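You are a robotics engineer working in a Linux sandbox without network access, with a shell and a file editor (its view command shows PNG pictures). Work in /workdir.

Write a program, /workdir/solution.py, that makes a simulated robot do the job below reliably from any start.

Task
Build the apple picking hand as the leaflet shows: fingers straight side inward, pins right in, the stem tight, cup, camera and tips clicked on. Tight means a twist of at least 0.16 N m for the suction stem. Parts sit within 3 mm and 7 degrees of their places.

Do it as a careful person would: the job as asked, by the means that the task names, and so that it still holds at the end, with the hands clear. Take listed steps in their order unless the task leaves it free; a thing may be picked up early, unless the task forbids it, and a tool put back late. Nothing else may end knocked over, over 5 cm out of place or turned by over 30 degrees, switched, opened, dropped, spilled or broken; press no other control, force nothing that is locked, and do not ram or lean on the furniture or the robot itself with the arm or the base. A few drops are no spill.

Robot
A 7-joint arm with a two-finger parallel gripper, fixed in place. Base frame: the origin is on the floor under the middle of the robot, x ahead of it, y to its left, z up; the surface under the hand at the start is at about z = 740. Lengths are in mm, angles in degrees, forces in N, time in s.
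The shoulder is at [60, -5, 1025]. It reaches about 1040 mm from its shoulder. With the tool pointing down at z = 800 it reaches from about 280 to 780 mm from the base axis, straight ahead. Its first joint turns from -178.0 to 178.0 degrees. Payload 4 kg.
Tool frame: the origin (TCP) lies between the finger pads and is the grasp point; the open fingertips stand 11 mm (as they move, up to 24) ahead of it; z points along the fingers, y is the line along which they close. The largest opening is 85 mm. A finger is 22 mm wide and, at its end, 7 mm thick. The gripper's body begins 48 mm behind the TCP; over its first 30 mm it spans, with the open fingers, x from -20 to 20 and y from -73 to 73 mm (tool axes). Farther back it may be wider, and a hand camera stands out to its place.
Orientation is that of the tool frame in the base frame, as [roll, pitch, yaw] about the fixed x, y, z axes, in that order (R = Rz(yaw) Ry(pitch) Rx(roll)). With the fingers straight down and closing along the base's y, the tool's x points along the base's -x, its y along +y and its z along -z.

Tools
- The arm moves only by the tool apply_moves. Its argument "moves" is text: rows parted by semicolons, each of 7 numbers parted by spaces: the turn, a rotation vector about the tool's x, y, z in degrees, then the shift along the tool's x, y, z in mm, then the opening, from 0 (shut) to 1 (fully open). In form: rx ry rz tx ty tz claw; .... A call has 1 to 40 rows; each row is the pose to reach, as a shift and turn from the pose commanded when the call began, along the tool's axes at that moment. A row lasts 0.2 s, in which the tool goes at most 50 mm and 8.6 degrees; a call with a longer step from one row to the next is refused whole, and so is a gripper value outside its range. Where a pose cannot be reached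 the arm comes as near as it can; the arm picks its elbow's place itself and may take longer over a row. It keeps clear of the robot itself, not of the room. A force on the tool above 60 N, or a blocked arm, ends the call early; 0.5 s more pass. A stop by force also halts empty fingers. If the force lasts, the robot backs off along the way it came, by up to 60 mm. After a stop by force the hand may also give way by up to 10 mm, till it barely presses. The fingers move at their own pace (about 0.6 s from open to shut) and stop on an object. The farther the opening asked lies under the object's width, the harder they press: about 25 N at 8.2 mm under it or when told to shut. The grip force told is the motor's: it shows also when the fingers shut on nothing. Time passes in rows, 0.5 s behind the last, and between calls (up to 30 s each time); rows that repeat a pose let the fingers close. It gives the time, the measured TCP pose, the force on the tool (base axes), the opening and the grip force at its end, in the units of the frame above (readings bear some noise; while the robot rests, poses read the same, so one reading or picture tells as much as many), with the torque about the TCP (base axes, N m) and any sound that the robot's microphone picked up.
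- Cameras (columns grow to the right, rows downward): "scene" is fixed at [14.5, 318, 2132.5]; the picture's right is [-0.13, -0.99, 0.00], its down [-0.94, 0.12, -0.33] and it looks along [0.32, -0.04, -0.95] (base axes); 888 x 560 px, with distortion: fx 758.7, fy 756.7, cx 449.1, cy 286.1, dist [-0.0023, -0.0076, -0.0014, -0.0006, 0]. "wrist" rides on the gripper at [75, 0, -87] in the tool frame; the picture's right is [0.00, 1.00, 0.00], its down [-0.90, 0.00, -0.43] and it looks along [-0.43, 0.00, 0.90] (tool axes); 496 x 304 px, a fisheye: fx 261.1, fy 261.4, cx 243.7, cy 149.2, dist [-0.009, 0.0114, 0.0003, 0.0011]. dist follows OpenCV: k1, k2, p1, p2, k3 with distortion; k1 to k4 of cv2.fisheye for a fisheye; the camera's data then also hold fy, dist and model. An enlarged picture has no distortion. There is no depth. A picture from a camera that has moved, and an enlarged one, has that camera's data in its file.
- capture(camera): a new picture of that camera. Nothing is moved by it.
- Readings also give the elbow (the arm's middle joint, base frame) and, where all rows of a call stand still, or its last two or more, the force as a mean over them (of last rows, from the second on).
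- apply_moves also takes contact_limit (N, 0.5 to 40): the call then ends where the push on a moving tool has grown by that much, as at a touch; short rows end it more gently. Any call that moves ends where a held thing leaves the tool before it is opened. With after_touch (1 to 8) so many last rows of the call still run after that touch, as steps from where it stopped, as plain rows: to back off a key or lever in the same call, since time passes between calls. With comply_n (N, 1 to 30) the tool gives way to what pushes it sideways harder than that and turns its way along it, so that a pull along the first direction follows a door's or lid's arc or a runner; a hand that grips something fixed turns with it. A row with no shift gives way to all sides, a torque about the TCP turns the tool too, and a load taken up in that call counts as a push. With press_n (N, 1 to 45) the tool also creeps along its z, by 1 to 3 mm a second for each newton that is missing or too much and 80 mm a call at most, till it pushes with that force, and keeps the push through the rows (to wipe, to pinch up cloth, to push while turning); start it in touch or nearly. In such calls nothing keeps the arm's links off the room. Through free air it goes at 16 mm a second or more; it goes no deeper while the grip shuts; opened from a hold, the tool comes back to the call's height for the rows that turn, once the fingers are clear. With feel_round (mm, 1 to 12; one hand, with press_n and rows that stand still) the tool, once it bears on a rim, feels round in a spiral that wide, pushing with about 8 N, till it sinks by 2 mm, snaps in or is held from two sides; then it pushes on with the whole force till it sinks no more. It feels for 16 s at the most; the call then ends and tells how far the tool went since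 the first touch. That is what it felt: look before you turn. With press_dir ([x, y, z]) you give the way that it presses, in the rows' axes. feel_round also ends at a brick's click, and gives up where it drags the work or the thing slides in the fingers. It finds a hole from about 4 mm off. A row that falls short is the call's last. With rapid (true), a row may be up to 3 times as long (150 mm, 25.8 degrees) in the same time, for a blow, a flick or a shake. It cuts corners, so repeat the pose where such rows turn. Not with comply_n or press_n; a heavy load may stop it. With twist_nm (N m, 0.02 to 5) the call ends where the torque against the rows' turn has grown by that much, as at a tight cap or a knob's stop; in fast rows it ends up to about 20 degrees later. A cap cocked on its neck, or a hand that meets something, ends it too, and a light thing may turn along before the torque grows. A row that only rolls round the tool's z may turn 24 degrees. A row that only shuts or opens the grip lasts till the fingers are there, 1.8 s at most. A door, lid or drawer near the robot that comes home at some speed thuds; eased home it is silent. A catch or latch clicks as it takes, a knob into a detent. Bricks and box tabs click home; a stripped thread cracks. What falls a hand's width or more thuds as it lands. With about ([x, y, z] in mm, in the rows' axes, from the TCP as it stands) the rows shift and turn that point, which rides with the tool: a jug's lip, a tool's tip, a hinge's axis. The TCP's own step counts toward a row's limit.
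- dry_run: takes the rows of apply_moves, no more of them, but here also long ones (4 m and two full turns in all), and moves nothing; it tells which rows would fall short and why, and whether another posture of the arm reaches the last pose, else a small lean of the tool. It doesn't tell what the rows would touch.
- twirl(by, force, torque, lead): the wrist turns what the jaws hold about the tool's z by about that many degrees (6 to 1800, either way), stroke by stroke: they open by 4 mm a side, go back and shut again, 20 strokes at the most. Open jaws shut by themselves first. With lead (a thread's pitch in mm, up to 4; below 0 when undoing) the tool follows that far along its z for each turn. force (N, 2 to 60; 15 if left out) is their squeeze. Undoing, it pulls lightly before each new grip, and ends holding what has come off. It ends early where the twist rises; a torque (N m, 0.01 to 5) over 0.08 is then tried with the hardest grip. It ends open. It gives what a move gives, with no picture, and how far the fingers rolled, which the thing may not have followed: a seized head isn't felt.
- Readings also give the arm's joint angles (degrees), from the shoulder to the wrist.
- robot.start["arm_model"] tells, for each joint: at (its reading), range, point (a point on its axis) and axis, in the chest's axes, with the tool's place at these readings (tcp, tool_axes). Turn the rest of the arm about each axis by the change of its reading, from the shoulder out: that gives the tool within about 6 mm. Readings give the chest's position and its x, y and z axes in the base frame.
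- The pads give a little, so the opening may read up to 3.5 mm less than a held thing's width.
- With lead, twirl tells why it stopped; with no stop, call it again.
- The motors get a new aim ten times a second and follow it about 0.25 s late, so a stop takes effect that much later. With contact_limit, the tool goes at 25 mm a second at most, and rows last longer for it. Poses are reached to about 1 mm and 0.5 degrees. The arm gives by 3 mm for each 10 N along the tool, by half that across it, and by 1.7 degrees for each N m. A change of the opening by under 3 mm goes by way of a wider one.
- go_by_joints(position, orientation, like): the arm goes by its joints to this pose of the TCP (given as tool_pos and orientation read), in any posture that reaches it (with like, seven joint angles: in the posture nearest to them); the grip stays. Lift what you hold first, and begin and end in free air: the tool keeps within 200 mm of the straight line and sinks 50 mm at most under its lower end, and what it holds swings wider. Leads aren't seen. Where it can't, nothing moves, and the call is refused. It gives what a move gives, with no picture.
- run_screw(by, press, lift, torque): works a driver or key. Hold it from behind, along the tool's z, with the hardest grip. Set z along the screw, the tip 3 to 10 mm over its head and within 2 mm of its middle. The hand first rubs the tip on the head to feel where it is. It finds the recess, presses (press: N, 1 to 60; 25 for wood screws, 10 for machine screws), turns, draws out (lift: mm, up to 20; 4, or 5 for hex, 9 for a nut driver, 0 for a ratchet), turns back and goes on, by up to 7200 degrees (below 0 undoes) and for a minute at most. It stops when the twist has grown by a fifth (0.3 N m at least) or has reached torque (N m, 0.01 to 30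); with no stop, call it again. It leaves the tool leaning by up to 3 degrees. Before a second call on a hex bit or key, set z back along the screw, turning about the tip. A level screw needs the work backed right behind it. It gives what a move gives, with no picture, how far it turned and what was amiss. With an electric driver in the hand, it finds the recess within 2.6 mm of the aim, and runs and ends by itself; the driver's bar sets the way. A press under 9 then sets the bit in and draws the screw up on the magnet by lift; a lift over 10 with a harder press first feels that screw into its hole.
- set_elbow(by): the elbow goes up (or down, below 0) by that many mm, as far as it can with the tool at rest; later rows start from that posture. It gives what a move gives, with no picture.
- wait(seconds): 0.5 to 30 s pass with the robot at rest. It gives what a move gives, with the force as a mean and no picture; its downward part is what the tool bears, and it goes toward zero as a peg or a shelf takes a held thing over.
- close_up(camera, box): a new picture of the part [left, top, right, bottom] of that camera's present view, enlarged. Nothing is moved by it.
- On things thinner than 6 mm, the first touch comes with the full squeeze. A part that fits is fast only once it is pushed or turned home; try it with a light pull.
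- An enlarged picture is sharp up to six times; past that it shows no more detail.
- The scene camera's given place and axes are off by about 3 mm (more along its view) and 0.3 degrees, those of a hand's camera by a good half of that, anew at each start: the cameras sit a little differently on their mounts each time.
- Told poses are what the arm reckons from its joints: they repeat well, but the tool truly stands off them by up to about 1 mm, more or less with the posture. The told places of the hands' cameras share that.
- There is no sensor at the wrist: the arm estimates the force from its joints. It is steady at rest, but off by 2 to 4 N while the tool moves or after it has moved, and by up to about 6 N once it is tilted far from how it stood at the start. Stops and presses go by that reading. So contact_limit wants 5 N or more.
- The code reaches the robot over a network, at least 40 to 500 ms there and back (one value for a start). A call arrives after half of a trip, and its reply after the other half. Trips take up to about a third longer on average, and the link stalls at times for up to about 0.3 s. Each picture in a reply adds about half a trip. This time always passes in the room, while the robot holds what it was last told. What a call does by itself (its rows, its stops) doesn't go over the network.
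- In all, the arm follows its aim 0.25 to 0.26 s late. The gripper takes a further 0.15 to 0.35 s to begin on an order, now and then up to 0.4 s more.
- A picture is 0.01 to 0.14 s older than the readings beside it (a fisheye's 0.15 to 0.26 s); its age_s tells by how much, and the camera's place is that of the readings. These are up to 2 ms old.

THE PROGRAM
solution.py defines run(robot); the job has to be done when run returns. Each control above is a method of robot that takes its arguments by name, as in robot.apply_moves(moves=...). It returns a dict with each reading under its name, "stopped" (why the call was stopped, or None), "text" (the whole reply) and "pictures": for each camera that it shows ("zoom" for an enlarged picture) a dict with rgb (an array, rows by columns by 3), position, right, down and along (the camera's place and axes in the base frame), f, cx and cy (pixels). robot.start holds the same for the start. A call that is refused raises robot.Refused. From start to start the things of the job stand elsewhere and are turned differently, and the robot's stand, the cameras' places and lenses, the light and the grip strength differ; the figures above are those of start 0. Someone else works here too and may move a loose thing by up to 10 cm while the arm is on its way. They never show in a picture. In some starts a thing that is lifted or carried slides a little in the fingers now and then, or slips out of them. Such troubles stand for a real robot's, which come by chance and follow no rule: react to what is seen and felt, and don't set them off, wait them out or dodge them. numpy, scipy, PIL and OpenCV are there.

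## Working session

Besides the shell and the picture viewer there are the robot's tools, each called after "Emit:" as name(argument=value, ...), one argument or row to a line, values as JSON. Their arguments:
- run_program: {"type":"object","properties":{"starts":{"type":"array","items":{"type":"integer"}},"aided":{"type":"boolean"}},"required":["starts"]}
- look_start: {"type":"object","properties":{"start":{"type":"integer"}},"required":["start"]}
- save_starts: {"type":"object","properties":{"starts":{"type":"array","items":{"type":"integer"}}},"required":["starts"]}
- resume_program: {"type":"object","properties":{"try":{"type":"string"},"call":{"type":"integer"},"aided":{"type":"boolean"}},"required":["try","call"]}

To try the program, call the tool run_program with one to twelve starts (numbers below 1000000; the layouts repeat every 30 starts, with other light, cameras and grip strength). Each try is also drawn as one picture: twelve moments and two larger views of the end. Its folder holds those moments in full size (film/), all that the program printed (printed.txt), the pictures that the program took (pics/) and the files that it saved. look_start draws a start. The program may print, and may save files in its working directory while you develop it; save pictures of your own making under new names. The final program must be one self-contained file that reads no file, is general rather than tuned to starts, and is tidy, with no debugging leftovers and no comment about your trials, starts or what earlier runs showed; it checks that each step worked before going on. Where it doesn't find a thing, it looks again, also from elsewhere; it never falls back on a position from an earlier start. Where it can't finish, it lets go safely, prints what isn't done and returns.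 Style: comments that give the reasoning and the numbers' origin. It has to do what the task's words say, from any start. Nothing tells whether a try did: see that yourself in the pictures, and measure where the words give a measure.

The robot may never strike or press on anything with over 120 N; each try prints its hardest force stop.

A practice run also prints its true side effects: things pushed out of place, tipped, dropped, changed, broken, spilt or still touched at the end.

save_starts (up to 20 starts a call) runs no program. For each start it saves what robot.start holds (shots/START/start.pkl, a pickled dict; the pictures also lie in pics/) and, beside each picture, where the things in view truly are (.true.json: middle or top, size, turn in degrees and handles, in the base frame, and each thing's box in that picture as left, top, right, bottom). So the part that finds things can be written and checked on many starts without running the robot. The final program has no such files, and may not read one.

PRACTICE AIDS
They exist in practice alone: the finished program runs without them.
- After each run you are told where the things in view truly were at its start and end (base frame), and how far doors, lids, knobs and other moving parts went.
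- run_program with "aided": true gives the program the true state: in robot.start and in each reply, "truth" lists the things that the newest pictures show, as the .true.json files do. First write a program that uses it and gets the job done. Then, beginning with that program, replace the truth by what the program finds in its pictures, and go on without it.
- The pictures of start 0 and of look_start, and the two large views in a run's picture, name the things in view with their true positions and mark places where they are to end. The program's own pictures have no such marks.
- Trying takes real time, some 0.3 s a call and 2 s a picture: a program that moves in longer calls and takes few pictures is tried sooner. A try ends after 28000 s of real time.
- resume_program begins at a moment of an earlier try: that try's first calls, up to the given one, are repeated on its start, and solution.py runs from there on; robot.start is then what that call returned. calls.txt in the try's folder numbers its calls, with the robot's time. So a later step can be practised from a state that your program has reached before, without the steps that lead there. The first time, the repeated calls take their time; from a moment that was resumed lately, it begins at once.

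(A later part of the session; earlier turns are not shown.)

```bash
cd /workdir; sed -n 1,520p solution.py
```

```text
"""Builds the apple picking hand in the leaflet's order: filter, stem, cup, camera, fingers, pins, tips.

The scene camera finds the kit, and the hand camera measures it by fitting the parts' shapes to
its pictures. Each part then goes through three steps: it is taken with a grasp that also suits
its seat; it is lined up by sight and pressed in by feel; and it is measured on its seat, and
pushed home or screwed tight. A part that has been moved or has fallen is looked for anew.
"""
import collections
import contextlib
import functools
import itertools

import cv2
import numpy as np
from scipy import ndimage
from scipy.spatial import ConvexHull
from scipy.spatial.transform import Rotation

# --------------------------------------------------------------------------------------
# Geometry. Poses are 4 x 4 matrices; lengths are in mm and angles in degrees.
# --------------------------------------------------------------------------------------
X, Y, Z = np.eye(3)


def unit(v):
    return v / (np.linalg.norm(v, axis=-1, keepdims=True) + 1e-18)


def dot(a, b):
    return (a * b).sum(axis=-1)


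def wrap(angle):
    return (angle + 180.0) % 360.0 - 180.0


def heading(v):
    return np.degrees(np.arctan2(v[1], v[0]))


def angle_between(a, b):
    return np.degrees(np.arccos(np.clip(unit(a) @ unit(b), -1, 1)))


def shift(v):
    pose = np.eye(4)
    pose[:3, 3] = v
    return pose


def turn(rotvec):
    pose = np.eye(4)
    pose[:3, :3] = cv2.Rodrigues(np.radians(np.asarray(rotvec, float)))[0]
    return pose


def turn_of(pose):
    return Rotation.from_matrix(pose[:3, :3]).as_rotvec(degrees=True)


def turn_about(point, rotvec):
    return shift(point) @ turn(rotvec) @ shift(-np.asarray(point))


def turn_onto(a, b):
    """The shortest turn that takes direction a to direction b."""
    return unit(np.cross(a, b) + 1e-9 * Y) * angle_between(a, b)


def frame(y, z, origin):
    pose = shift(origin)
    pose[:3, :3] = np.c_[np.cross(y, z), y, z]
    return pose


def inverse(pose):
    """A mere transpose would double a pose's rounding errors each time that it is corrected."""
    return np.linalg.inv(pose)


def place(pose, points):
    return np.asarray(points, float) @ pose[:3, :3].T + pose[:3, 3]


def apart(a, b):
    """The distance and the angle between two poses."""
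    return np.linalg.norm(a[:3, 3] - b[:3, 3]), np.linalg.norm(turn_of(inverse(a) @ b))


def blend(a, b, t):
    """The pose a share t of the way from a to b."""
    pose = a @ turn(t * turn_of(inverse(a) @ b))
    pose[:3, 3] = (1 - t) * a[:3, 3] + t * b[:3, 3]
    return pose


def between(a, b, step, step_angle=7.0):
    """Poses along the straight way from a (left out) to b."""
    length, angle = apart(a, b)
    count = int(max(length / step, angle / step_angle)) + 1
    return [blend(a, b, (k + 1) / count) for k in range(count)]


def grid(reach, step, u=X, v=Y):
    """Offsets that cover a square in the plane of u and v."""
    ticks = np.arange(-int(reach / step), int(reach / step) + 1) * step
    return (ticks[:, None, None] * u + ticks[None, :, None] * v).reshape(-1, 3)


def box(x, y, z):
    """Corners of a box; each side is a (low, high) pair or a half width."""
    spans = [(-s, s) if np.isscalar(s) else s for s in (x, y, z)]
    return np.array(list(itertools.product(*spans)), float)


def ring(radius, z, sides=36):
    a = np.arange(sides) * 2 * np.pi / sides
    return np.c_[radius * np.cos(a), radius * np.sin(a), np.full(sides, z)]


def outermost(points, way):
    """The middle of those points that lie farthest along a direction, give or take 1 mm."""
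    return points[points @ way > (points @ way).max() - 1].mean(axis=0)


def lathe(*profile, sides=36):
    """Corners of a convex turned solid, from (radius, z) pairs."""
    return np.vstack([ring(radius, z, sides) for radius, z in profile])


class Shape:
    """A body made of convex solids: it tells its outline, what it hides and how near it is.

    solids bear the body's colour. Those in trim are of another stuff and their edges count
    less. Those in plain only hide and obstruct. marks are closed lines on flat faces
    (points, face normal), such as the rim of a hole.
    """

    def __init__(self, solids, trim=(), plain=(), marks=(), spacing=1.2):
        self.solids = [np.asarray(s, float) for s in (*solids, *trim, *plain)]
        self.painted_corners = np.vstack(solids)
        self.corners = np.vstack(self.solids)
        self.middle = (self.corners.min(0) + self.corners.max(0)) / 2
        self.radius = np.linalg.norm(self.corners - self.middle, axis=1).max()
        planes, edges = [], []
        for k, solid in enumerate(self.solids):
            hull = ConvexHull(solid)
            planes.append(np.unique(np.round(hull.equations, 4), axis=0))
            normals = hull.equations[:, :3]
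            for (a, corner), b in np.ndenumerate(hull.neighbors):
                if a < b and normals[a] @ normals[b] < 0.99999:
                    edges.append((*solid[np.delete(hull.simplices[a], corner)], normals[a], normals[b], k))
        for points, normal in marks:
            edges += [(a, b, normal, normal, 0) for a, b in zip(points, np.roll(points, 1, axis=0))]
        self.planes = np.vstack(planes)
        self.first_plane = np.cumsum([0] + [len(p) for p in planes[:-1]])

        start, end, one, other, owner = map(np.array, zip(*edges))
        counts = np.maximum(1, np.round(np.linalg.norm(end - start, axis=1) / spacing)).astype(int)
        edge = np.repeat(np.arange(len(edges)), counts)
        share = np.concatenate([(np.arange(n) + 0.5) / n for n in counts])[:, None]
        self.points = start[edge] + share * (end - start)[edge]
        self.tangents = unit(end - start)[edge]
        self.faces = np.stack([one, other], axis=1)[edge]
        self.sharp = ((one * other).sum(axis=1) < 0.5)[edge] | (one == other).all(axis=1)[edge]
        self.painted, self.drawn = owner[edge] < len(solids), owner[edge] < len(solids) + len(trim)
        # Two convex solids can only meet along an edge of one of them, so a thinned set of edge
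        # points serves to test for collisions.
        points = np.vstack([self.corners, self.points])
        self.probes = points[np.unique(np.round(points / 3.5), axis=0, return_index=True)[1]]

    def distances(self, points):
        """How far each point is from the body; below 0 inside it."""
        heights = points @ self.planes[:, :3].T + self.planes[:, 3]
        return np.maximum.reduceat(heights, self.first_plane, axis=1).min(axis=1)

    def distance(self, points, within):
        """The least of these distances, up to within."""
        low, high = self.corners.min(0) - within, self.corners.max(0) + within
        return self.distances(points[((points > low) & (points < high)).all(axis=1)]).min(initial=within)

    def hides(self, points, eye, grow=-0.08):
        """Whether the sight line from each point to the eye runs through one of the solids."""
        hidden = np.linalg.norm(np.cross(self.middle - eye, unit(points - eye)), axis=1) < self.radius + 3
        points = points[hidden]
        heights = points @ self.planes[:, :3].T + self.planes[:, 3] - grow
        rates = (eye - points) @ self.planes[:, :3].T
        rates[np.abs(rates) < 1e-9] = 1e-9
        crossing = -heights / rates
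        enter = np.maximum.reduceat(np.where(rates < 0, crossing, 0), self.first_plane, axis=1)
        leave = np.minimum.reduceat(np.where(rates > 0, crossing, 1), self.first_plane, axis=1)
        hidden[hidden] = (np.maximum(enter, 0) < np.minimum(leave, 1)).any(axis=1)
        return hidden

    def outline(self, eye, most):
        """Indices of the edge points seen from eye, and for those on a rim the way out of the body."""
        sight = unit(eye - self.points)
        facing = np.einsum('nkj,nj->nk', self.faces, sight)
        rim = (facing > 0).sum(axis=1) == 1
        pick = np.flatnonzero(self.drawn & (rim | (self.sharp & (facing > 0.1).all(axis=1))))
        pick = pick[::len(pick) // most + 1]
        pick = pick[~self.hides(self.points[pick], eye)]
        outward = unit(np.cross(self.tangents[pick], sight[pick]))
        side = np.sign(np.einsum('nkj,nj->n', self.faces[pick], outward)) * rim[pick]
        return pick, outward * side[:, None]


class Body:
    """A shape at a pose."""

    def __init__(self, shape, pose):
        self.shape, self.pose = shape, pose

    @property
    def middle(self):
        return place(self.pose, self.shape.middle)

    @property
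    def heights(self):
        return place(self.pose, self.shape.corners)[:, 2]

    def hides(self, points, eye, grow):
        back = inverse(self.pose)
        return self.shape.hides(place(back, points), place(back, eye), grow)

    def touches(self, other, margin):
        if np.linalg.norm(self.middle - other.middle) > self.shape.radius + other.shape.radius + margin:
            return False
        across = inverse(other.pose) @ self.pose
        return (other.shape.distance(place(across, self.shape.probes), margin) < margin
                or self.shape.distance(place(inverse(across), other.shape.probes), margin) < margin)


# --------------------------------------------------------------------------------------
# The kit and the hand. Sizes were measured in enlarged pictures taken from several sides.
# A part's own frame has its origin at the end that goes in first and z pointing back out.
# --------------------------------------------------------------------------------------
TABLE_Z = 740.0                         # as told; the palm's measured height then corrects it
DISC_HEIGHT = 52.0                      # the palm's disc top, its origin, over the table
FINGER_BEARINGS = (60, 180, 300)        # of the finger sockets, counted from the camera's socket
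SLOT_OFFSETS = (-50, 0, 50)             # of the three slots along either rack
ROUND = range(0, 360, 15)               # turns about z that leave a round part the same
HALF_TURN = turn(180 * Z)               # a finger's foot fits a socket this way round as well
LINK = 57.15                            # the gripper's finger link, on whose arc the pads move


class Kind:
    """What is known of a sort of thing.

    downs: the directions, in its own frame, that can point at the table; the handiest first.
    twins: turns about its z that leave it the same.
    grips: (turn of the grip's frame, width between the pads, lowest z for the pads); the pads
        close along that frame's y. Under that z they would foul the seat.
    hauls: more such grips, which only serve to fetch it out from where it has fallen.
    seats: its places in the palm's frame. depth: how far it goes in or on from the first touch.
    slots: for a rack, the poses of the parts that it holds, which are of the kind content.
    """

    def __init__(self, name, colour, shape, downs=(-Z,), twins=(0,), grips=(), hauls=(), seats=(),
                 depth=0.0, content=None, slots=()):
        self.name, self.colour, self.shape, self.grips, self.hauls = name, colour, shape, grips, hauls
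        self.seats, self.depth, self.content, self.slots = seats, depth, content, slots
        self.round = twins is ROUND
        self.hue = 'cream' if colour == 'pale' else colour      # what sets it off from the palm
        self.twins = np.array([turn(Z * angle) for angle in twins])
        tilts = [turn(turn_onto(np.array(down, float), -Z)) for down in downs]
        self.rests = [shift(-Z * place(tilt, shape.corners)[:, 2].min()) @ tilt for tilt in tilts]


@functools.lru_cache(maxsize=None)
def stocked(rack, numbers):
    """The shape of a rack with parts in the slots of these numbers, and those parts' coloured corners."""
    slots, part = [rack.slots[number] for number in numbers], rack.content.shape
    return (Shape(rack.shape.solids + [place(slot, solid) for slot in slots for solid in part.solids], spacing=2),
            np.vstack([place(slot, part.painted_corners) for slot in slots]))


def bevelled_box(x, y, low, high, bevel):
    inner = (low + bevel, high - bevel)
    return np.vstack([box(x, y - bevel, inner), box(x - bevel, y, inner),
                      box(x - bevel, y - bevel, (low, high))])


def hole(centre, normal, radius):
    return place(shift(centre) @ turn(turn_onto(Z, normal)), ring(radius, 0, 24)), normal


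def end_to_end(length, angles=(0,)):
    """Grips with a pad on either end of a part, reaching 4 mm past its axis."""
    return [(shift(Z * length / 2) @ turn(Z * angle) @ turn(X * side), length, -4)
            for angle in angles for side in (90, -90)]


def palm_shape():
    sockets = [turn(Z * bearing) for bearing in FINGER_BEARINGS]
    disc, neck = lathe((60, -10), (60, 0), sides=72), lathe((10.5, 0), (10.5, 33))
    pin_holes = [hole(place(socket, (radius, 0, 10)), side * socket[:3, 0], 3)
                 for socket in sockets for radius, side in ((34.6, -1), (57.4, 1))]
    return Shape([disc, neck] + [place(socket, box((34.6, 57.4), 13.4, (0, 25))) for socket in sockets],
                 trim=[box((36.6, 53.4), 10.4, (0, 12)), box(54.5, 54.5, (-DISC_HEIGHT, -45))],
                 plain=[lathe((22, -45), (22, -10), sides=12)],
                 marks=[hole(33 * Z, Z, 7.6)] + pin_holes, spacing=2)


def leaflet_shape():
    """A board 420 mm wide that leans back on a prop; the origin is under its lower edge."""
    board = [(152 * t + depth, side, 264 * t + 1)
             for t in np.linspace(0, 1, 9) for side in (-210, -70, 70, 210) for depth in (0, 3)]
    prop = [(x, side, z) for x, z in ((10, 0), (192, 0), (156, 255)) for side in (-200, 200)]
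    return Shape([board], plain=[prop], spacing=5)


FILTER = Kind('air filter', 'pale', Shape([lathe((5, 0), (6, 1), (6, 25), (5, 26))]),
              downs=(-Z, X), twins=ROUND, grips=[(np.eye(4), 12, 17)], hauls=end_to_end(26),
              seats=[shift(19 * Z)], depth=14)
STEM = Kind('suction stem', 'green',
            Shape([lathe((16, 0), (16, 19.5), (13.9, 24.4)), lathe((4.45, 24.4), (4.45, 35), (3.5, 36))],
                  marks=[hole(0 * Z, -Z, 11.5)]),
            downs=(-Z, X), twins=ROUND, grips=[(np.eye(4), 31, 5), (shift(20 * Z) @ turn(180 * Y), 31, 3)],
            hauls=end_to_end(36), seats=[shift(25 * Z)], depth=20)
CUP = Kind('suction cup', 'orange',
           Shape([lathe((12, 0), (12, 11)), lathe((12, 11), (17, 17), (13, 21)),
                  lathe((13, 21), (17, 25), (13, 29)), lathe((13, 29), (20, 38))]),
           downs=(-Z, (1, 0, -0.14), Z), twins=ROUND,
           grips=[(np.eye(4), 39, 24), (shift(38 * Z) @ turn(180 * Y), 35, 8)],
           hauls=end_to_end(38), seats=[shift(50 * Z)], depth=11)
CAMERA = Kind('camera', 'dark',
              Shape([bevelled_box(13.7, 8, 10, 30, 1.6)], trim=[lathe((6, 30), (6, 35)), box(6, 4, (0, 10))]),
              downs=(-Z, Y, X, Z), twins=(0, 180),
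              grips=[(turn(90 * Z), 28, 15), (np.eye(4), 16, 15), (shift(35 * Z) @ turn(180 * Y), 16, 10)],
              hauls=end_to_end(35, (0, 90)), seats=[shift((45, 0, 2)) @ turn(90 * Z)], depth=10)
# A finger's straight side faces its -x, so these seats have it inward. Its second grip is across
# the straight and the sloped side, which meet at 10.7 degrees; WEDGE lies midway between them.
WEDGE = shift(8.9 * X) @ turn(-5.35 * Y)
FINGER = Kind('finger', 'blue',
              Shape([np.vstack([box((-7, 20), 11, (26, 26)), box(7, 8, (95, 95))]), box(7, 9, (0, 26)),
                     lathe((4.5, 95), (4.5, 104.5), (3, 106))]),
              downs=(-X, (1, 0, 0.19), (0, 1, 0.043), (0, -1, 0.043)),
              grips=[(turn(angle * Z), 18.4, 68) for angle in (0, 180)]
              + [(WEDGE @ turn(angle * Z), 19, 68) for angle in (90, 270)],
              hauls=[(shift(26 * Z) @ turn(180 * Y) @ turn(angle * Z), 14 if angle % 180 else 18, 3)
                     for angle in (0, 90, 180, 270)]
              + [(shift(40 * Z) @ turn(flip * Y) @ turn(angle * Z), 21.5, -10)
                 for flip in (0, 180) for angle in (0, 180)]
              + [(WEDGE @ shift(52 * Z) @ turn(180 * Y) @ turn(angle * Z), 25.5, -10) for angle in (90, 270)],
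              seats=[turn(Z * bearing) @ shift(46 * X) for bearing in FINGER_BEARINGS], depth=25)
PIN = Kind('pin', 'red',
           Shape([lathe((6.5, 26), (6.5, 41), (5.1, 43))], trim=[lathe((0.7, 0), (2.5, 3), (2.5, 26))]),
           downs=(X, Z), twins=ROUND, grips=[(np.eye(4), 13, 30), (shift(43 * Z) @ turn(180 * Y), 13, 5)],
           hauls=end_to_end(43),
           seats=[turn(Z * bearing) @ shift((31.4, 0, 10)) @ turn(90 * Y) for bearing in FINGER_BEARINGS],
           depth=26)
# A tip that falls may come to rest on any facet of its dome.
TIP = Kind('finger tip', 'yellow',
           Shape([lathe((9.5, 0), (9.5, 13.5), (8.95, 17.9), (6.5, 21.8), (3, 23.4))], marks=[hole(0 * Z, -Z, 4.8)]),
           downs=(-Z, X, (1, 0, 2.3), Z, (1, 0, 0.63)), twins=ROUND,
           grips=[(np.eye(4), 19, 3), (shift(18 * Z) @ turn(180 * Y), 19, 3)],
           hauls=end_to_end(23.4), seats=[seat @ shift(95 * Z) for seat in FINGER.seats], depth=11)
PARTS = (FILTER, STEM, CUP, CAMERA, FINGER, PIN, TIP)       # in the leaflet's order

PALM = Kind('palm', 'silver', palm_shape(), depth=FINGER.depth)
LEAFLET = Kind('leaflet', 'pale', leaflet_shape())
HOLDER = Kind('camera holder', None, Shape([box(25, 25, (0, 12)), box(10.4, 8.4, (12, 24))], spacing=2))
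FINGER_RACK = Kind('finger rack', None,
                   Shape([box(80, 30, (0, 12))] + [box(10.8, 12.8, (12, 28)) + X * x for x in SLOT_OFFSETS],
                         spacing=2),
                   content=FINGER, depth=16,
                   slots=[shift((x, 0, 12)) @ turn(Z * angle) for angle in (0, 180) for x in SLOT_OFFSETS])
# The pins stick level in three posts, which also serve as the rack's handles; the middle one is the best.
POST = Kind('post', None, Shape([box(11, 12, (12, 44.2))]), grips=[(np.eye(4), 24, 26), (HALF_TURN, 24, 26)])
POSTS = [shift((12, y, 0)) for y in sorted(SLOT_OFFSETS, key=abs)]
# The pins' heads hang down by 3 degrees in the play of their holes.
PIN_RACK = Kind('pin rack', None,
                Shape([box(30, 75, (0, 12))] + [place(post, POST.shape.corners) for post in POSTS], spacing=2),
                content=PIN, depth=26, slots=[shift((25, y, 35)) @ turn(-93 * Y) for y in SLOT_OFFSETS])


def shows_bulge(finger, eye):
    """Whether an eye is 12 degrees or more off a finger's middle plane; nearer, it looks alike either way round."""
    return abs(unit(eye - finger.middle) @ finger.pose[:3, 1]) > 0.2


def fingertip(opening):
    """How far the fingertips stand ahead of the TCP."""
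    return np.sqrt(LINK ** 2 - (opening / 2 - 5.5) ** 2) - 31.3


def link(a, b, radius, half_width):
    """A bar of the gripper between two joints, given by their (y, z) in the tool frame."""
    return np.array([(x, y + dy, z + dz) for y, z in (a, b) for dy, dz, _ in ring(radius, 0, 8)
                     for x in (-half_width, half_width)])


@functools.lru_cache(maxsize=200)
def jaws_shape(opening):
    inner, tip = opening / 2, fingertip(opening)
    corner = [(6 + 5 * np.cos(a), tip - 5 + 5 * np.sin(a)) for a in np.radians([0, 30, 60, 90])]
    pad = np.array([(side * x, y, z) for x, z in corner + [(11, tip - 37.5)]
                    for side in (-1, 1) for y in (inner, inner + 6.65)])
    knuckle, outer_joint = (inner + 7.5, tip - 46), (inner + 25.5, tip - 52)
    bones = [box(7.5, (inner + 6.5, inner + 13.5), (tip - 45, tip - 6)), link(knuckle, (13, -79), 7, 20),
             link(knuckle, outer_joint, 7, 14), link(outer_joint, (58, -66 - opening / 4), 8, 14)]
    body = np.vstack([box(17, 20, (-50, -50)), box(20, 42, (-85, -85))])
    mirror = np.array([1, -1, 1])
    return Shape([pad, pad * mirror], plain=bones + [bone * mirror for bone in bones] + [body], spacing=1.5)


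# What rides behind the jaws, drawn 4 mm too large: the wrist, its fittings and the camera.
WRIST = Shape([lathe((42, -85), (42, -140), sides=16), lathe((52, -140), (52, -365), sides=16),
               box((-58, -27), 20, (-127, -82)), box((60, 102), 16, (-123, -81)),
               box((30, 90), 16, (-142, -110)), box((28, 81), 49, (-172, -138))], spacing=6)


# --------------------------------------------------------------------------------------
# Seeing. Colour tells where to look for a thing; its pose comes from laying its shape's
# edges on the picture's edges, since the cameras give no depth.
# --------------------------------------------------------------------------------------
EDGE_FLOOR = 3.5        # grey levels per pixel: a weaker edge is lost in the pictures' grain
LIKELY = 0.35           # a match this good is kept clear of and worth a closer look
SURE = 0.6              # a match this good is the thing
NEUTRAL = ('pale', 'cream', 'grey', 'dark')         # colours of which any thing has some spots
TABLE_COLOUR = np.float32([0.55, 0.426, 0.345])     # its red, green and blue in neutral light


def colour_masks(rgb):
    """Where each of the kit's colours shows. The brown table is the yardstick for light and cast."""
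    smooth = cv2.GaussianBlur(rgb, (0, 0), 0.8).astype(np.float32) / 255
    hue, sat, val = cv2.split(cv2.cvtColor(smooth, cv2.COLOR_RGB2HSV))
    table = ((hue < 40) | (hue > 350)) & (sat > 0.15) & (sat < 0.6) & (val > 0.15)
    if table.mean() > 0.05:
        smooth *= TABLE_COLOUR / np.median(smooth[table], axis=0)
    hue, sat, val = cv2.split(cv2.cvtColor(smooth, cv2.COLOR_RGB2HSV))
    bluish, light = (hue > 170) & (hue < 330), val > 0.75 * TABLE_COLOUR[0]
    pale = (sat < 0.22) & light
    grey = (sat < 0.22) | (bluish & (sat < 0.35))       # bare metal mirrors the sky
    # The filter is about 8 % warmer than the palm around it; in the hand's shadow both are bluer.
    warmth = (smooth[..., 0] + 0.02) / (smooth[..., 2] + 0.02)
    around = cv2.blur(warmth * pale, (120, 120)) / (cv2.blur(np.float32(pale), (120, 120)) + 1e-6)
    cream = (sat < 0.25) & (val > 0.22) & (warmth > 1.045 * np.median(np.append(warmth[pale], 1)))
    return {'yellow': (hue > 38) & (hue < 68) & (sat > 0.53) & (val > 0.1),
            'green': (hue > 118) & (hue < 175) & (sat > 0.4) & (val > 0.05),
            'blue': (hue > 200) & (hue < 240) & (sat > 0.5) & (val > 0.12),
            'red': ((hue > 335) | (hue < 8)) & (sat > 0.52) & (val > 0.12),
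            'orange': (hue > 9) & (hue < 32) & (sat > 0.54) & (val > 0.2),
            'brown': ((hue < 50) | (hue > 330)) & (sat > 0.1),
            'grey': grey,
            'silver': grey & light,
            'pale': pale,
            'cream': cream | (pale & (warmth > 1.04 * around)),
            'dark': ~light & (bluish | (sat < 0.2) | (val < 0.165)) & (sat < 0.55)}


def blobs(mask, bridge=5):
    """The patches of a mask as convex polygons, the largest first; gaps under bridge pixels don't part them."""
    mask = cv2.morphologyEx(mask.astype(np.uint8), cv2.MORPH_OPEN, np.ones((3, 3), np.uint8))
    _, labels = cv2.connectedComponents(cv2.dilate(mask, np.ones((bridge, bridge), np.uint8)))
    groups = collections.defaultdict(list)
    for contour in cv2.findContours(mask, cv2.RETR_EXTERNAL, cv2.CHAIN_APPROX_SIMPLE)[0]:
        groups[labels[contour[0, 0, 1], contour[0, 0, 0]]].append(contour)
    hulls = [cv2.convexHull(np.vstack(group))[:, 0].astype(np.float32) for group in groups.values()]
    return sorted((hull for hull in hulls if cv2.contourArea(hull) > 8), key=cv2.contourArea, reverse=True)


def centroid(polygon):
    moments = cv2.moments(polygon)
    return np.float32([moments['m10'], moments['m01']]) / np.float32(moments['m00'] + 1e-9)


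class View:
    """An enlarged picture, which has no distortion, and the pose of its camera."""

    def __init__(self, picture, pose, screens):
        self.rgb, self.pose = np.asarray(picture['rgb'], np.uint8), pose
        self.screens = screens          # the robot's own bodies, which hide things
        self.focal, self.centre = picture['f'], np.array([picture['cx'], picture['cy']])
        self.size = np.array(self.rgb.shape[1::-1])
        self.smooth = cv2.GaussianBlur(self.rgb.astype(np.float32), (0, 0), 0.9)
        self.masks = colour_masks(self.rgb)
        # The edges' directions as doubled angles, so that light-to-dark and dark-to-light agree,
        # while grain averages out to nothing. Strong edges count no more than plain ones.
        gx, gy = (cv2.Sobel(self.smooth, -1, *order, scale=0.125) for order in ((1, 0), (0, 1)))
        doubled = np.dstack([(gx * gx - gy * gy).sum(axis=2), 2 * (gx * gy).sum(axis=2)])
        strength = (gx * gx + gy * gy).sum(axis=2, keepdims=True) + (1.5 * EDGE_FLOOR) ** 2
        self.grain = cv2.GaussianBlur(doubled / strength, (0, 0), 1.2)

    @property
    def eye(self):
        return self.pose[:3, 3]

    def project(self, points):
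        local = (points - self.eye) @ self.pose[:3, :3]
        return self.centre + self.focal * local[..., :2] / np.maximum(local[..., 2:], 1.0)

    def cast(self, pixel, height):
        """The point at that height which shows at this pixel."""
        ray = self.pose[:3, :3] @ np.append((pixel - self.centre) / self.focal, 1)
        return self.eye + ray * (height - self.eye[2]) / min(ray[2], -0.05)

    def scale(self, point):
        """Pixels per mm at this point."""
        return self.focal / np.linalg.norm(point - self.eye)

    def frames(self, pixels):
        return ((pixels > 3) & (pixels < self.size - 4)).all(axis=-1)

    def read(self, image, pixels):
        column, row = np.moveaxis(np.clip(pixels + 0.5, 0, self.size - 1).astype(int), -1, 0)
        return image[row, column]

    def hull(self, points):
        """The convex polygon of pixels that these points span, or None if they are behind the camera."""
        points = points[(points - self.eye) @ self.pose[:3, 2] > 15]
        return cv2.convexHull(self.project(points).astype(np.float32))[:, 0] if len(points) else None

    def cover(self, bodies, grow=3):
        """The pixels that these bodies take up when grown by so many mm."""
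        canvas = np.zeros(self.rgb.shape[:2], np.uint8)
        for points in (place(body.pose, solid) for body in bodies for solid in body.shape.solids):
            hull = self.hull(points)
            if hull is not None:
```

```bash
cd /workdir; sed -n 521,1000p solution.py
```

```text
                hull = np.round(hull).astype(np.int32)
                cv2.fillConvexPoly(canvas, hull, 1)
                cv2.polylines(canvas, [hull], True, 1, 1 + int(2 * grow * self.scale(points.mean(axis=0))))
        return canvas > 0

    def lay_on(self, blob, corners, pose):
        """Shift a pose over the table till these corners of it show centred on the blob.

        Gives the share by which the two then overlap, and the new pose.
        """
        centre = place(pose, corners).mean(axis=0)
        target = self.cast(centroid(blob), centre[2])
        pose = shift(target - centre) @ pose
        hull = self.hull(place(pose, corners))
        if hull is not None:
            pose = shift(target - self.cast(centroid(hull), centre[2])) @ pose
        return self.overlap(blob, place(pose, corners)), pose

    def overlap(self, blob, points):
        hull = self.hull(points)
        if hull is None or len(hull) < 3:
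            return 0.0
        shared = cv2.intersectConvexConvex(hull, blob)[0]
        return shared / (cv2.contourArea(blob) + cv2.contourArea(hull) - shared)

    def edges(self, body, others, most=900):
        return Edges(self, body, others, most)

    def sweep(self, shape, poses, offsets, others, colour=None):
        """Of all these poses with all these offsets, the one whose edges the picture shows best."""
        best, best_score = poses[0], -np.inf
        for pose in poses:
            edges = self.edges(Body(shape, pose), others, most=200)
            pixels = self.project(edges.points + offsets[:, None])
            nx, ny = edges.normals.T
            doubled = np.c_[nx * nx - ny * ny, 2 * nx * ny]
            votes = (self.read(self.grain, pixels) * doubled).sum(axis=2)
            if colour:
                votes += 0.5 * edges.bounds(self.masks[colour], pixels)
            scores = (votes * self.frames(pixels)).sum(axis=1) / (len(edges.points) + 10)
            if scores.max() > best_score:
                best, best_score = shift(offsets[scores.argmax()]) @ pose, scores.max()
        return best

    def fit(self, body, others, play, axes=None, start=None, swell=0.01, also=()):
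        """The pose that lays the body's edges on the picture's.

        play is how far it may be from its present pose: three shifts and three turns in the
        frame axes (if left out, the base's axes through its middle). The search begins at start.
        swell is by how many pixels blur may grow or shrink the outline, which in a small thing
        would else pass for a change of distance. also are more views that it has to agree with.
        """
        axes = shift(body.middle) if axes is None else axes
        pose = body.pose if start is None else start
        # Neighbouring edge points err alike, so the play is made to weigh as much as four.
        stiffness = 4 / np.square([*play, swell])
        for reach in (max(5, round(1.6 * self.scale(body.middle))), 4, 3, 2, 2):
            seen = [view.edges(Body(body.shape, pose), others) for view in (self, *also)]
            rows = [(*edges.gaps(reach), edges.slopes(axes), edges.painted)
                    for edges in seen if len(edges.points) >= 12]
            if not rows:
                break
            gaps, found, slopes, painted = map(np.concatenate, zip(*rows))
            moved = inverse(axes) @ pose @ inverse(body.pose) @ axes
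            so_far, step = np.r_[moved[:3, 3], turn_of(moved), 0], np.zeros(7)
            for _ in range(10):
                misses = (gaps - slopes @ step) / max(reach / 4, 0.5)
                weighted = slopes.T * found * np.where(painted, 1, 0.3) / (1 + misses ** 2)
                step = np.linalg.solve(weighted @ slopes + np.diag(stiffness),
                                       weighted @ gaps - stiffness * so_far)
            pose = axes @ shift(step[:3]) @ turn(step[3:6]) @ inverse(axes) @ pose
        return pose

    def match(self, body, others, colour=None, way=None):
        """From 0 to 1, how well the picture bears the body out: by its edges and its colour.

        With way, a direction, just those parts of its outline count that tell where along it it is.
        """
        edges = self.edges(body, others)
        if len(edges.points) < 12:
            return 0.0
        gaps, found = edges.gaps(3)
        weights = np.ones(len(gaps))
        if way is not None:
            across = dot(edges.normals, unit(self.project(edges.points + way) - edges.pixels))
            weights = edges.border * across ** 2 + 1e-3
        support = np.average(found & (np.abs(gaps) < max(1.2, 0.4 * self.scale(body.middle))), weights=weights)
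        if colour is None or edges.border.sum() < 8:
            return support
        coloured = np.average(edges.bounds(self.masks[colour], edges.pixels), weights=weights * edges.border)
        return np.sqrt(support * coloured)


class Edges:
    """The points on a body's edges that a view should show, past the robot and the other bodies."""

    def __init__(self, view, body, others, most):
        shape, self.view, self.body = body.shape, view, body
        pick, outward = shape.outline(place(inverse(body.pose), view.eye), most)
        points = place(body.pose, shape.points[pick])
        seen = view.frames(view.project(points))
        for other in (*view.screens, *others):
            if seen.any():
                seen[seen] = ~other.hides(points[seen], view.eye, grow=-0.3)
        self.share_seen = (seen & shape.painted[pick]).sum() / max(shape.painted[pick].sum(), 1)
        pick, self.points = pick[seen], points[seen]
        self.outward, self.painted = outward[seen] @ body.pose[:3, :3].T, shape.painted[pick]
        self.pixels = view.project(self.points)
        ahead = view.project(place(body.pose, shape.points[pick] + 0.1 * shape.tangents[pick]))
        self.along = unit(ahead - self.pixels)
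        self.normals = self.along[:, ::-1] * (1, -1)

    def step_out(self):
        """A step that gets clear of an edge's blur, and of the shading at a round rim."""
        return self.outward * max(2.5 / self.view.scale(self.body.middle), 1.5)

    def border(self):
        """Which points lie on the border of the body's coloured patch."""
        outside = ~self.body.hides(self.beyond(self.points + self.step_out), self.view.eye, grow=0)
        return self.painted & self.outward.any(axis=1) & outside

    def beyond(self, points):
        return points + unit(points - self.view.eye) * 2 * self.body.shape.radius

    def bounds(self, mask, pixels):
        """Whether each border point, if it showed at pixels, has the mask inside it and not outside."""
        step = self.view.project(self.points + self.step_out) - self.pixels
        return self.border & self.view.read(mask, pixels - step) & ~self.view.read(mask, pixels + step)

    def slopes(self, axes):
        """How many pixels each point goes along its normal as the body shifts, turns about axes or swells."""
        arms = self.points - axes[:3, 3]
        motions = [*axes[:3, :3].T, *(np.radians(np.cross(axis, arms)) for axis in axes[:3, :3].T),
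                   self.outward / self.view.scale(self.body.middle)]
        return np.stack([dot(self.view.project(self.points + 0.01 * motion) - self.pixels, self.normals) / 0.01
                         for motion in motions], axis=1)

    def gaps(self, reach):
        """How many pixels along its normal each point is from an edge, and whether there is one."""
        ticks = np.arange(-reach - 1, reach + 1.01, 0.5)
        line = self.pixels[:, None] + ticks[:, None] * self.normals[:, None]
        profile = sum(cv2.remap(self.view.smooth, (line + aside * self.along[:, None]).astype(np.float32),
                                None, cv2.INTER_CUBIC, borderMode=cv2.BORDER_REPLICATE)
                      for aside in (-1.5, 0, 1.5)) / 3
        slope = np.linalg.norm(profile[:, 2:] - profile[:, :-2], axis=2)
        before, here, after, ticks = slope[:, :-2], slope[:, 1:-1], slope[:, 2:], ticks[2:-2]
        peaks = (here > before) & (here >= after) & (here > EDGE_FLOOR)
        merit = peaks * np.minimum(here, 25) * np.exp(-0.5 * (ticks / reach) ** 2)
        at = np.arange(len(merit)), merit.argmax(axis=1)
        bend = np.minimum(before[at] - 2 * here[at] + after[at], -1e-3)
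        return ticks[at[1]] + np.clip(0.25 * (before[at] - after[at]) / bend, -0.5, 0.5), peaks[at]


def triangulate(patches, heights):
    """Points where the sight lines through blobs meet, the surest first, each with its (view, blob) pairs.

    patches gives the blobs of each view; heights are those at which a thing can be.
    """
    meetings = []
    for first, seed in ((view, blob) for view in patches for blob in patches[view]):
        points = np.array([first.cast(centroid(seed), height) for height in heights])
        misses = {view: np.linalg.norm(view.project(points)[:, None] - [centroid(blob) for blob in found], axis=2)
                  / view.scale(points[0]) for view, found in patches.items() if found}
        # A half-hidden finger's blob is 25 mm off its middle; anything farther is another thing.
        total = sum(np.minimum(miss.min(axis=1), 25) for miss in misses.values())
        at = total.argmin()
        pairs = [(view, patches[view][miss[at].argmin()]) for view, miss in misses.items() if miss[at].min() < 25]
        if len(pairs) > 1 and all(np.linalg.norm(points[at] - point) > 8 for _, point, _ in meetings):
            meetings.append((total[at], points[at], pairs))
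    return [meeting[1:] for meeting in sorted(meetings, key=lambda meeting: meeting[0])]


def carve(views, colour, ground, others):
    """The same as triangulate gives, for the largest lump of free space that has this colour in all the views.

    That parts a thing from those of its own colour behind it. ground is a point of the table near by.
    """
    points = ground + np.mgrid[-90:90:2, -90:90:2, 1:100:2].T
    filled = np.all([view.read(view.masks[colour] & ~view.cover(view.screens), view.project(points))
                     for view in views], axis=0)
    for other in others:
        filled[filled] = other.shape.distances(place(inverse(other.pose), points[filled])) > 0
    for width in (3, 4):        # necks of under so many cells don't join lumps
        labels, count = ndimage.label(ndimage.binary_opening(filled, np.ones((width,) * 3)))
        if count:
            lump = points[labels == np.bincount(labels[labels > 0]).argmax()]
            yield lump.mean(axis=0), [(view, cv2.convexHull(np.float32(view.project(lump)))[:, 0]) for view in views]


def poses_by_outline(kind, point, pairs):
    """Poses near point, turned any way at all, in which a part fills the blobs of several views best.

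    Each tangent of a blob spans a plane with the eye, which the body has to touch from inside.
    """
    normals, eyes = [], []
    for (view, blob), way in itertools.product(pairs, ring(1, 0, sides=24)[:, :2]):
        normals.append(view.pose[:3, :3] @ unit(np.append(way, -((blob - view.centre) @ way).max() / view.focal)))
        eyes.append(view.eye)
    normals, corners = np.array(normals), kind.shape.painted_corners
    centre = corners.mean(axis=0)

    def settle(pose):
        for tolerance in np.geomspace(20, 1.5, 14):
            middle, points = place(pose, centre), place(pose, corners)
            touching = points[(points @ normals.T).argmax(axis=0)]
            beyond = dot(touching - eyes, normals)
            # Where it is partly hidden, a body may well reach beyond its blob.
            weights = 1 / (1 + (beyond / np.where(beyond > 0, tolerance, 2 * tolerance)) ** 2)
            slopes = np.c_[normals, np.radians(np.cross(touching - middle, normals))]
            step = np.linalg.solve(slopes.T * weights @ slopes + 0.02 * np.eye(6), -slopes.T * weights @ beyond)
            pose = shift(step[:3]) @ turn_about(middle, step[3:]) @ pose
        return weights.sum(), pose

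    starts = Rotation.random(150, random_state=0).as_rotvec(degrees=True)
    poses = []
    for _, pose in sorted((settle(shift(point) @ turn(start) @ shift(-centre)) for start in starts),
                          key=lambda pair: -pair[0]):
        if all((angle_between(pose[:3, 2], other[:3, 2]) if kind.round else apart(pose, other)[1]) > 12
               for other in poses):
            poses.append(pose)
    return poses[:20]


# --------------------------------------------------------------------------------------
# What stands where. Every picture checks all the things that it shows and adds new ones,
# so parts that were moved or dropped are found just as they were at first.
# --------------------------------------------------------------------------------------
class Thing(Body):
    """Something on the table. host is the rack or the palm that it sits in, seat its place on the palm."""

    def __init__(self, kind, pose, height, host=None):
        super().__init__(kind.shape, pose)
        self.kind, self.host, self.seat = kind, host, None
        self.height = height        # of its origin over the table; one picture can't tell it well
        self.up = pose[2, :3]       # in its own frame; each fit sets out from this, lest the errors add up
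        self.score, self.scale = 0.0, 0.0       # how well and at how many pixels per mm it was seen
        self.view = None                        # the view that last showed it
        self.tumbled = False                    # whether its pose took several views to find
        self.checked = False                    # whether it was seen to be home on its seat

    @property
    def upright(self):
        return abs(self.pose[2, 2]) > 0.98

    @property
    def settled(self):
        """Whether its pose is beyond doubt. A leaning part can pass for a flat one with up to 0.75."""
        return self.tumbled or self.score >= (0.8 if self.host is None else SURE)

    def doubt(self):
        """After the hand has been at a loose part, it has to be found anew."""
        if self.seat is None:
            self.score, self.tumbled = LIKELY, False

    def unseat(self, table):
        """A part that doesn't sit right counts as a loose one, and so is taken out and put in anew."""
        self.seat, self.height = None, self.pose[2, 3] - table


class World:
    def __init__(self):
        self.things, self.table = [], TABLE_Z
        self.vacated = []       # spots of the table where parts have stood
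        self.anchor = None      # the palm's pose as it was first measured closely

    def one(self, kind):
        return next((thing for thing in self.things if thing.kind is kind), None)

    @property
    def palm(self):
        return self.one(PALM)

    def loose(self, kind):
        return [thing for thing in self.things if thing.kind is kind and thing.seat is None]

    def seated(self, seat):
        return next((thing for thing in self.things if thing.seat is seat), None)

    def free_seats(self, kind):
        return [seat for seat in kind.seats if self.seated(seat) is None]

    def missing(self, kind):
        return sum(thing.kind is kind and thing.score >= SURE for thing in self.things) < len(kind.seats)

    def besides(self, thing):
        return [other for other in self.things if other is not thing]

    def solid(self):
        """The things that are surely there, and so may be counted on to hide others."""
        return [thing for thing in self.things if thing.score >= SURE or thing.kind not in PARTS]

    def refine(self, view, thing, others, reach=10, yaws=(0,)):
        """A copy of the thing, fitted to the picture within reach of where it is taken to be."""
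        kind, scale = thing.kind, view.scale(thing.middle)
        pose = turn_about(thing.middle, turn_onto(thing.pose[:3, :3] @ thing.up, Z)) @ thing.pose
        pose[2, 3] = self.table + thing.height
        others = others + [Body(kind.content.shape, pose @ slot) for slot in kind.slots]
        pose = view.sweep(kind.shape, [turn_about(thing.middle, Z * yaw) @ pose for yaw in yaws],
                          grid(reach, 1.5 / scale), others, kind.colour)
        # Seen end on, a tilt is hard to tell from a shift, so the fit is also tried without one.
        steady = thing.upright if thing.host is None else kind is PIN
        fits = []
        for tilt_play in (0.1,) if steady else (0.1, 1.5):
            found = Thing(kind, pose, thing.height, thing.host)
            found.pose = view.fit(found, others, (3, 3, 0.3, tilt_play, tilt_play, 4))
            found.score = view.match(found, others, kind.colour if kind in PARTS else None)
            found.view, found.scale = view, scale
            fits.append(found)
        return fits[-1] if fits[-1].score > fits[0].score + 0.05 else fits[0]

    def track(self, view, thing):
        """Bring a thing's pose up to date. False if the view would show it but doesn't."""
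        others = [other for other in self.solid() if other is not thing]
        if view.edges(thing, others).share_seen < 0.5:
            return True
        found = self.refine(view, thing, others, yaws=(0,) if thing.kind.round and thing.upright else (0, -3, 3))
        if thing.kind is FINGER and thing.host is not None and shows_bulge(thing, view.eye):
            # It may have been found in a view that couldn't tell which way round it is.
            reverse = self.refine(view, Thing(FINGER, found.pose @ HALF_TURN, thing.height, thing.host), others, 4)
            found = reverse if reverse.score > found.score + 0.05 else found
        closer = found.scale > 0.6 * thing.scale
        if found.score < (SURE if thing.kind in PARTS and closer and not thing.tumbled else LIKELY):
            # In its rack, or fallen among things, it may merely have its own colour round it.
            middle = view.project(place(thing.pose, thing.shape.painted_corners.mean(axis=0)))
            return (thing.host is not None or thing.tumbled) and view.read(view.masks[thing.kind.colour], middle)
        moved = apart(found.pose, thing.pose)[0] > 5
        if (closer and not thing.tumbled) or (found.score >= SURE and (closer or moved)):
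            thing.pose, thing.score, thing.scale = found.pose, found.score, found.scale
        thing.view = view
        return True

    def anchor_palm(self, pose):
        """The palm is screwed down: where it seems to have shifted, the frame has, and all else with it."""
        offset = shift((pose - self.palm.pose)[:3, 3])
        for thing in self.things:
            thing.pose = offset @ thing.pose
        self.palm.pose = self.anchor = pose
        self.table = pose[2, 3] - DISC_HEIGHT

    def sight_palm(self, view):
        """Put the palm, with what is on it, where this view has it. False if the view doesn't show it well.

        The arm's error differs from posture to posture, so each step needs its own sighting.
        All of them set out from the anchor, lest their errors add up.
        """
        palm, others = Body(PALM.shape, self.anchor), self.besides(self.palm)
        start = view.sweep(palm.shape, [palm.pose], grid(5, 1.5 / view.scale(palm.middle)), others)
        palm.pose = view.fit(palm, others, (3, 3, 0.15, 0.01, 0.01, 1), start=start)
        if view.edges(palm, others).share_seen < 0.15 or view.match(palm, others) < 0.45:
            return False
        change = palm.pose @ inverse(self.palm.pose)
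        for thing in self.things:
            if thing.kind is PALM or thing.seat is not None:
                thing.pose = change @ thing.pose
        return True

    def find_fixture(self, view, kind, patches):
        """The palm by its disc, the holder by its socket, or a rack by the parts in it."""
        if kind.content:
            looks = [stocked(kind, numbers)
                     for count in (3, 2, 1) for numbers in itertools.combinations(range(3), count)]
        else:
            looks = [(kind.shape, kind.shape.solids[kind is HOLDER])]
        height = DISC_HEIGHT * (kind is PALM)
        others = [thing for thing in self.things if thing.kind not in (kind, kind.content) and thing.score >= SURE]
        best = None
        for blob, (shape, corners) in itertools.product(patches, looks):
            upright = shift(Z * (self.table + height))
            if max(view.lay_on(blob, corners, turn(Z * yaw) @ upright)[0] for yaw in range(0, 180, 20)) < 0.3:
                continue
            laid = [view.lay_on(blob, corners, turn(Z * yaw) @ upright) for yaw in range(0, 360, 3)]
            most = max(overlap for overlap, _ in laid)
            poses = [pose for overlap, pose in laid if overlap > 0.75 * most]
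            scale = view.scale(poses[0][:3, 3])
            body = Body(shape, view.sweep(shape, poses, grid(9, 2 / scale), []))
            body.pose = view.fit(body, others, (3, 3, 0.3, 0.05, 0.05, 4))
            score = view.match(body, others)
            if (score > (best.score if best else 0.5) and view.edges(body, others).share_seen > 0.6
                    and (kind is PALM or not body.touches(self.palm, -3))):
                best = Thing(kind, body.pose, height)
                best.score, best.scale = score, scale
                if score > 0.7 and not kind.content:        # a rack that is one slot off does as well
                    break
        return best

    def find_palm(self, view):
        patches = blobs(view.masks[PALM.colour] & ~view.cover(view.screens), bridge=3)
        return self.find_fixture(view, PALM, [blob for blob in patches if self.at_hand(view, blob)])

    def at_hand(self, view, blob):
        """Whether a blob lies ahead of the robot and within its reach, unlike things on other tables."""
        arm = view.cast(centroid(blob), self.table) - SHOULDER
        return arm[0] > 0 and 200 < np.hypot(*arm[:2]) < 980

    def find_leaflet(self, view):
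        """It stands behind the palm and faces the robot; its edges tell just where."""
        ground = shift(-DISC_HEIGHT * Z) @ self.palm.pose @ shift(170 * X)
        step = 2.5 / view.scale(ground[:3, 3])
        offsets = grid(300, step)
        offsets = offsets[np.abs(offsets[:, 0]) < 90] @ ground[:3, :3].T
        pose = view.sweep(LEAFLET.shape, [ground @ turn(Z * yaw) for yaw in range(-16, 17, 2)],
                          offsets, [], LEAFLET.colour)
        return self.refine(view, Thing(LEAFLET, pose, 0.0), [], yaws=np.arange(-2, 2.1, 0.5))

    def find_part(self, view, kind, blob):
        """The likeliest way in which a part of this kind, in a rack or on the table, makes this blob."""
        corners, others, found = kind.shape.painted_corners, self.solid(), []
        for out in (0, 7, 14, 21) if kind is PIN else (0,):     # a pin may have been let go half drawn
            if not any(part.score > 0.7 for part in found):
                slots = [(rack, slot @ shift(out * Z))
                         for rack in self.things if rack.kind.content is kind for slot in rack.kind.slots]
                found += [self.refine(view, Thing(kind, rack.pose @ slot, slot[2, 3], rack), others, reach=4)
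                          for rack, slot in slots if view.overlap(blob, place(rack.pose @ slot, corners)) > 0.12]
        found = [part for part in found
                 if not any(other.kind is kind and apart(other.pose, part.pose)[0] < 15 for other in others)]
        for rest in kind.rests:
            if max((part.score for part in found), default=0) > (0.7 if found and found[0].host else 0.95):
                break
            alike = kind.round and abs(rest[2, 2]) > 0.98
            laid = [view.lay_on(blob, corners, shift(Z * self.table) @ turn(Z * yaw) @ rest)
                    for yaw in range(0, 360, 360 if alike else 6)]
            # A blob's shape leaves in doubt which end is which, so each quarter turn gets its chance.
            for quarter in range(0, len(laid), 15):
                overlap, pose = max(laid[quarter:quarter + 15], key=lambda pair: pair[0])
                if overlap > 0.3:
                    found.append(self.refine(view, Thing(kind, pose, rest[2, 3]), others, reach=6,
                                             yaws=(0,) if alike else (0, -4, 4, -10, 10)))
        found = [part for part in found
                 if part.host is not None or not any(part.touches(other, -2) for other in others)]
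        # Where the picture is too coarse to tell, a part most likely stands as it was put out.
        return max(found, key=lambda part: part.score + 0.08 * (part.pose[2, 2] > 0.98) / part.scale ** 2, default=None)

    def find_tumbled(self, views, kind, spot):
        """A part near spot that lies anyhow, on or against other things, from views of several sides."""
        guesses = [part for part in self.loose(kind)
                   if np.linalg.norm((part.middle - spot)[:2]) < (15 if part.settled else 60)]
        self.things = [thing for thing in self.things if thing not in guesses]
        others = self.solid()

        def rated(part):
            weights = [view.edges(part, others).share_seen + 1e-6 for view in views]
            part.score = np.average([max(view.match(part, others, colour) for colour in {kind.colour, kind.hue})
                                     for view in views], weights=weights) * min(1, sum(weights))
            return part

        def lodged(pose, socket):
            """A pin lies level, so it stays put with as little as its point in; the farther out, the more it hangs."""
            out = np.clip((inverse(socket) @ pose)[2, 3], 0, PIN.depth - 3 if kind is PIN else 0)
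            return any(np.less(apart(socket @ shift(out * Z) @ twin, pose), (3 + out / 8, 10 + out / 2)).all()
                       for twin in kind.twins)

        def fitted(pose, play):
            for _ in range(2):
                pose = views[0].fit(Body(kind.shape, pose), others, np.repeat(play, 3), also=views[1:])
            part = Thing(kind, pose, pose[2, 3] - self.table)
            for seat in self.free_seats(kind):
                if lodged(pose, self.palm.pose @ seat):
                    part.host, part.seat = self.palm, seat
            for rack in others:
                if rack.kind.content is kind and any(lodged(pose, rack.pose @ slot) for slot in rack.kind.slots):
                    part.host = rack
            return part

        def possible(part):
            """It must bear on something. One of its ends may stick in a socket, but not its middle."""
            lowest = part.heights.min() - self.table
            borne = lowest < 4 or any(part.touches(other, 3) for other in others)
            sunk = lowest < -3 or any(other.shape.distance(place(inverse(other.pose), [part.middle]), 3) < 1
                                      for other in others)
            return part.seat is not None or (borne and not sunk)

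        def candidates(view, colour):
            known = [thing for thing in others if thing.kind is kind or colour == 'pale']
            largest = (2 * kind.shape.radius * view.scale(spot + 80 * Z)) ** 2
            return [blob for blob in self.patches(view, colour, known, on_leaflet=colour not in NEUTRAL)
                    if cv2.contourArea(blob) < largest][:8]

        patches = {view: [blob for colour in {kind.colour, kind.hue} for blob in candidates(view, colour)]
```

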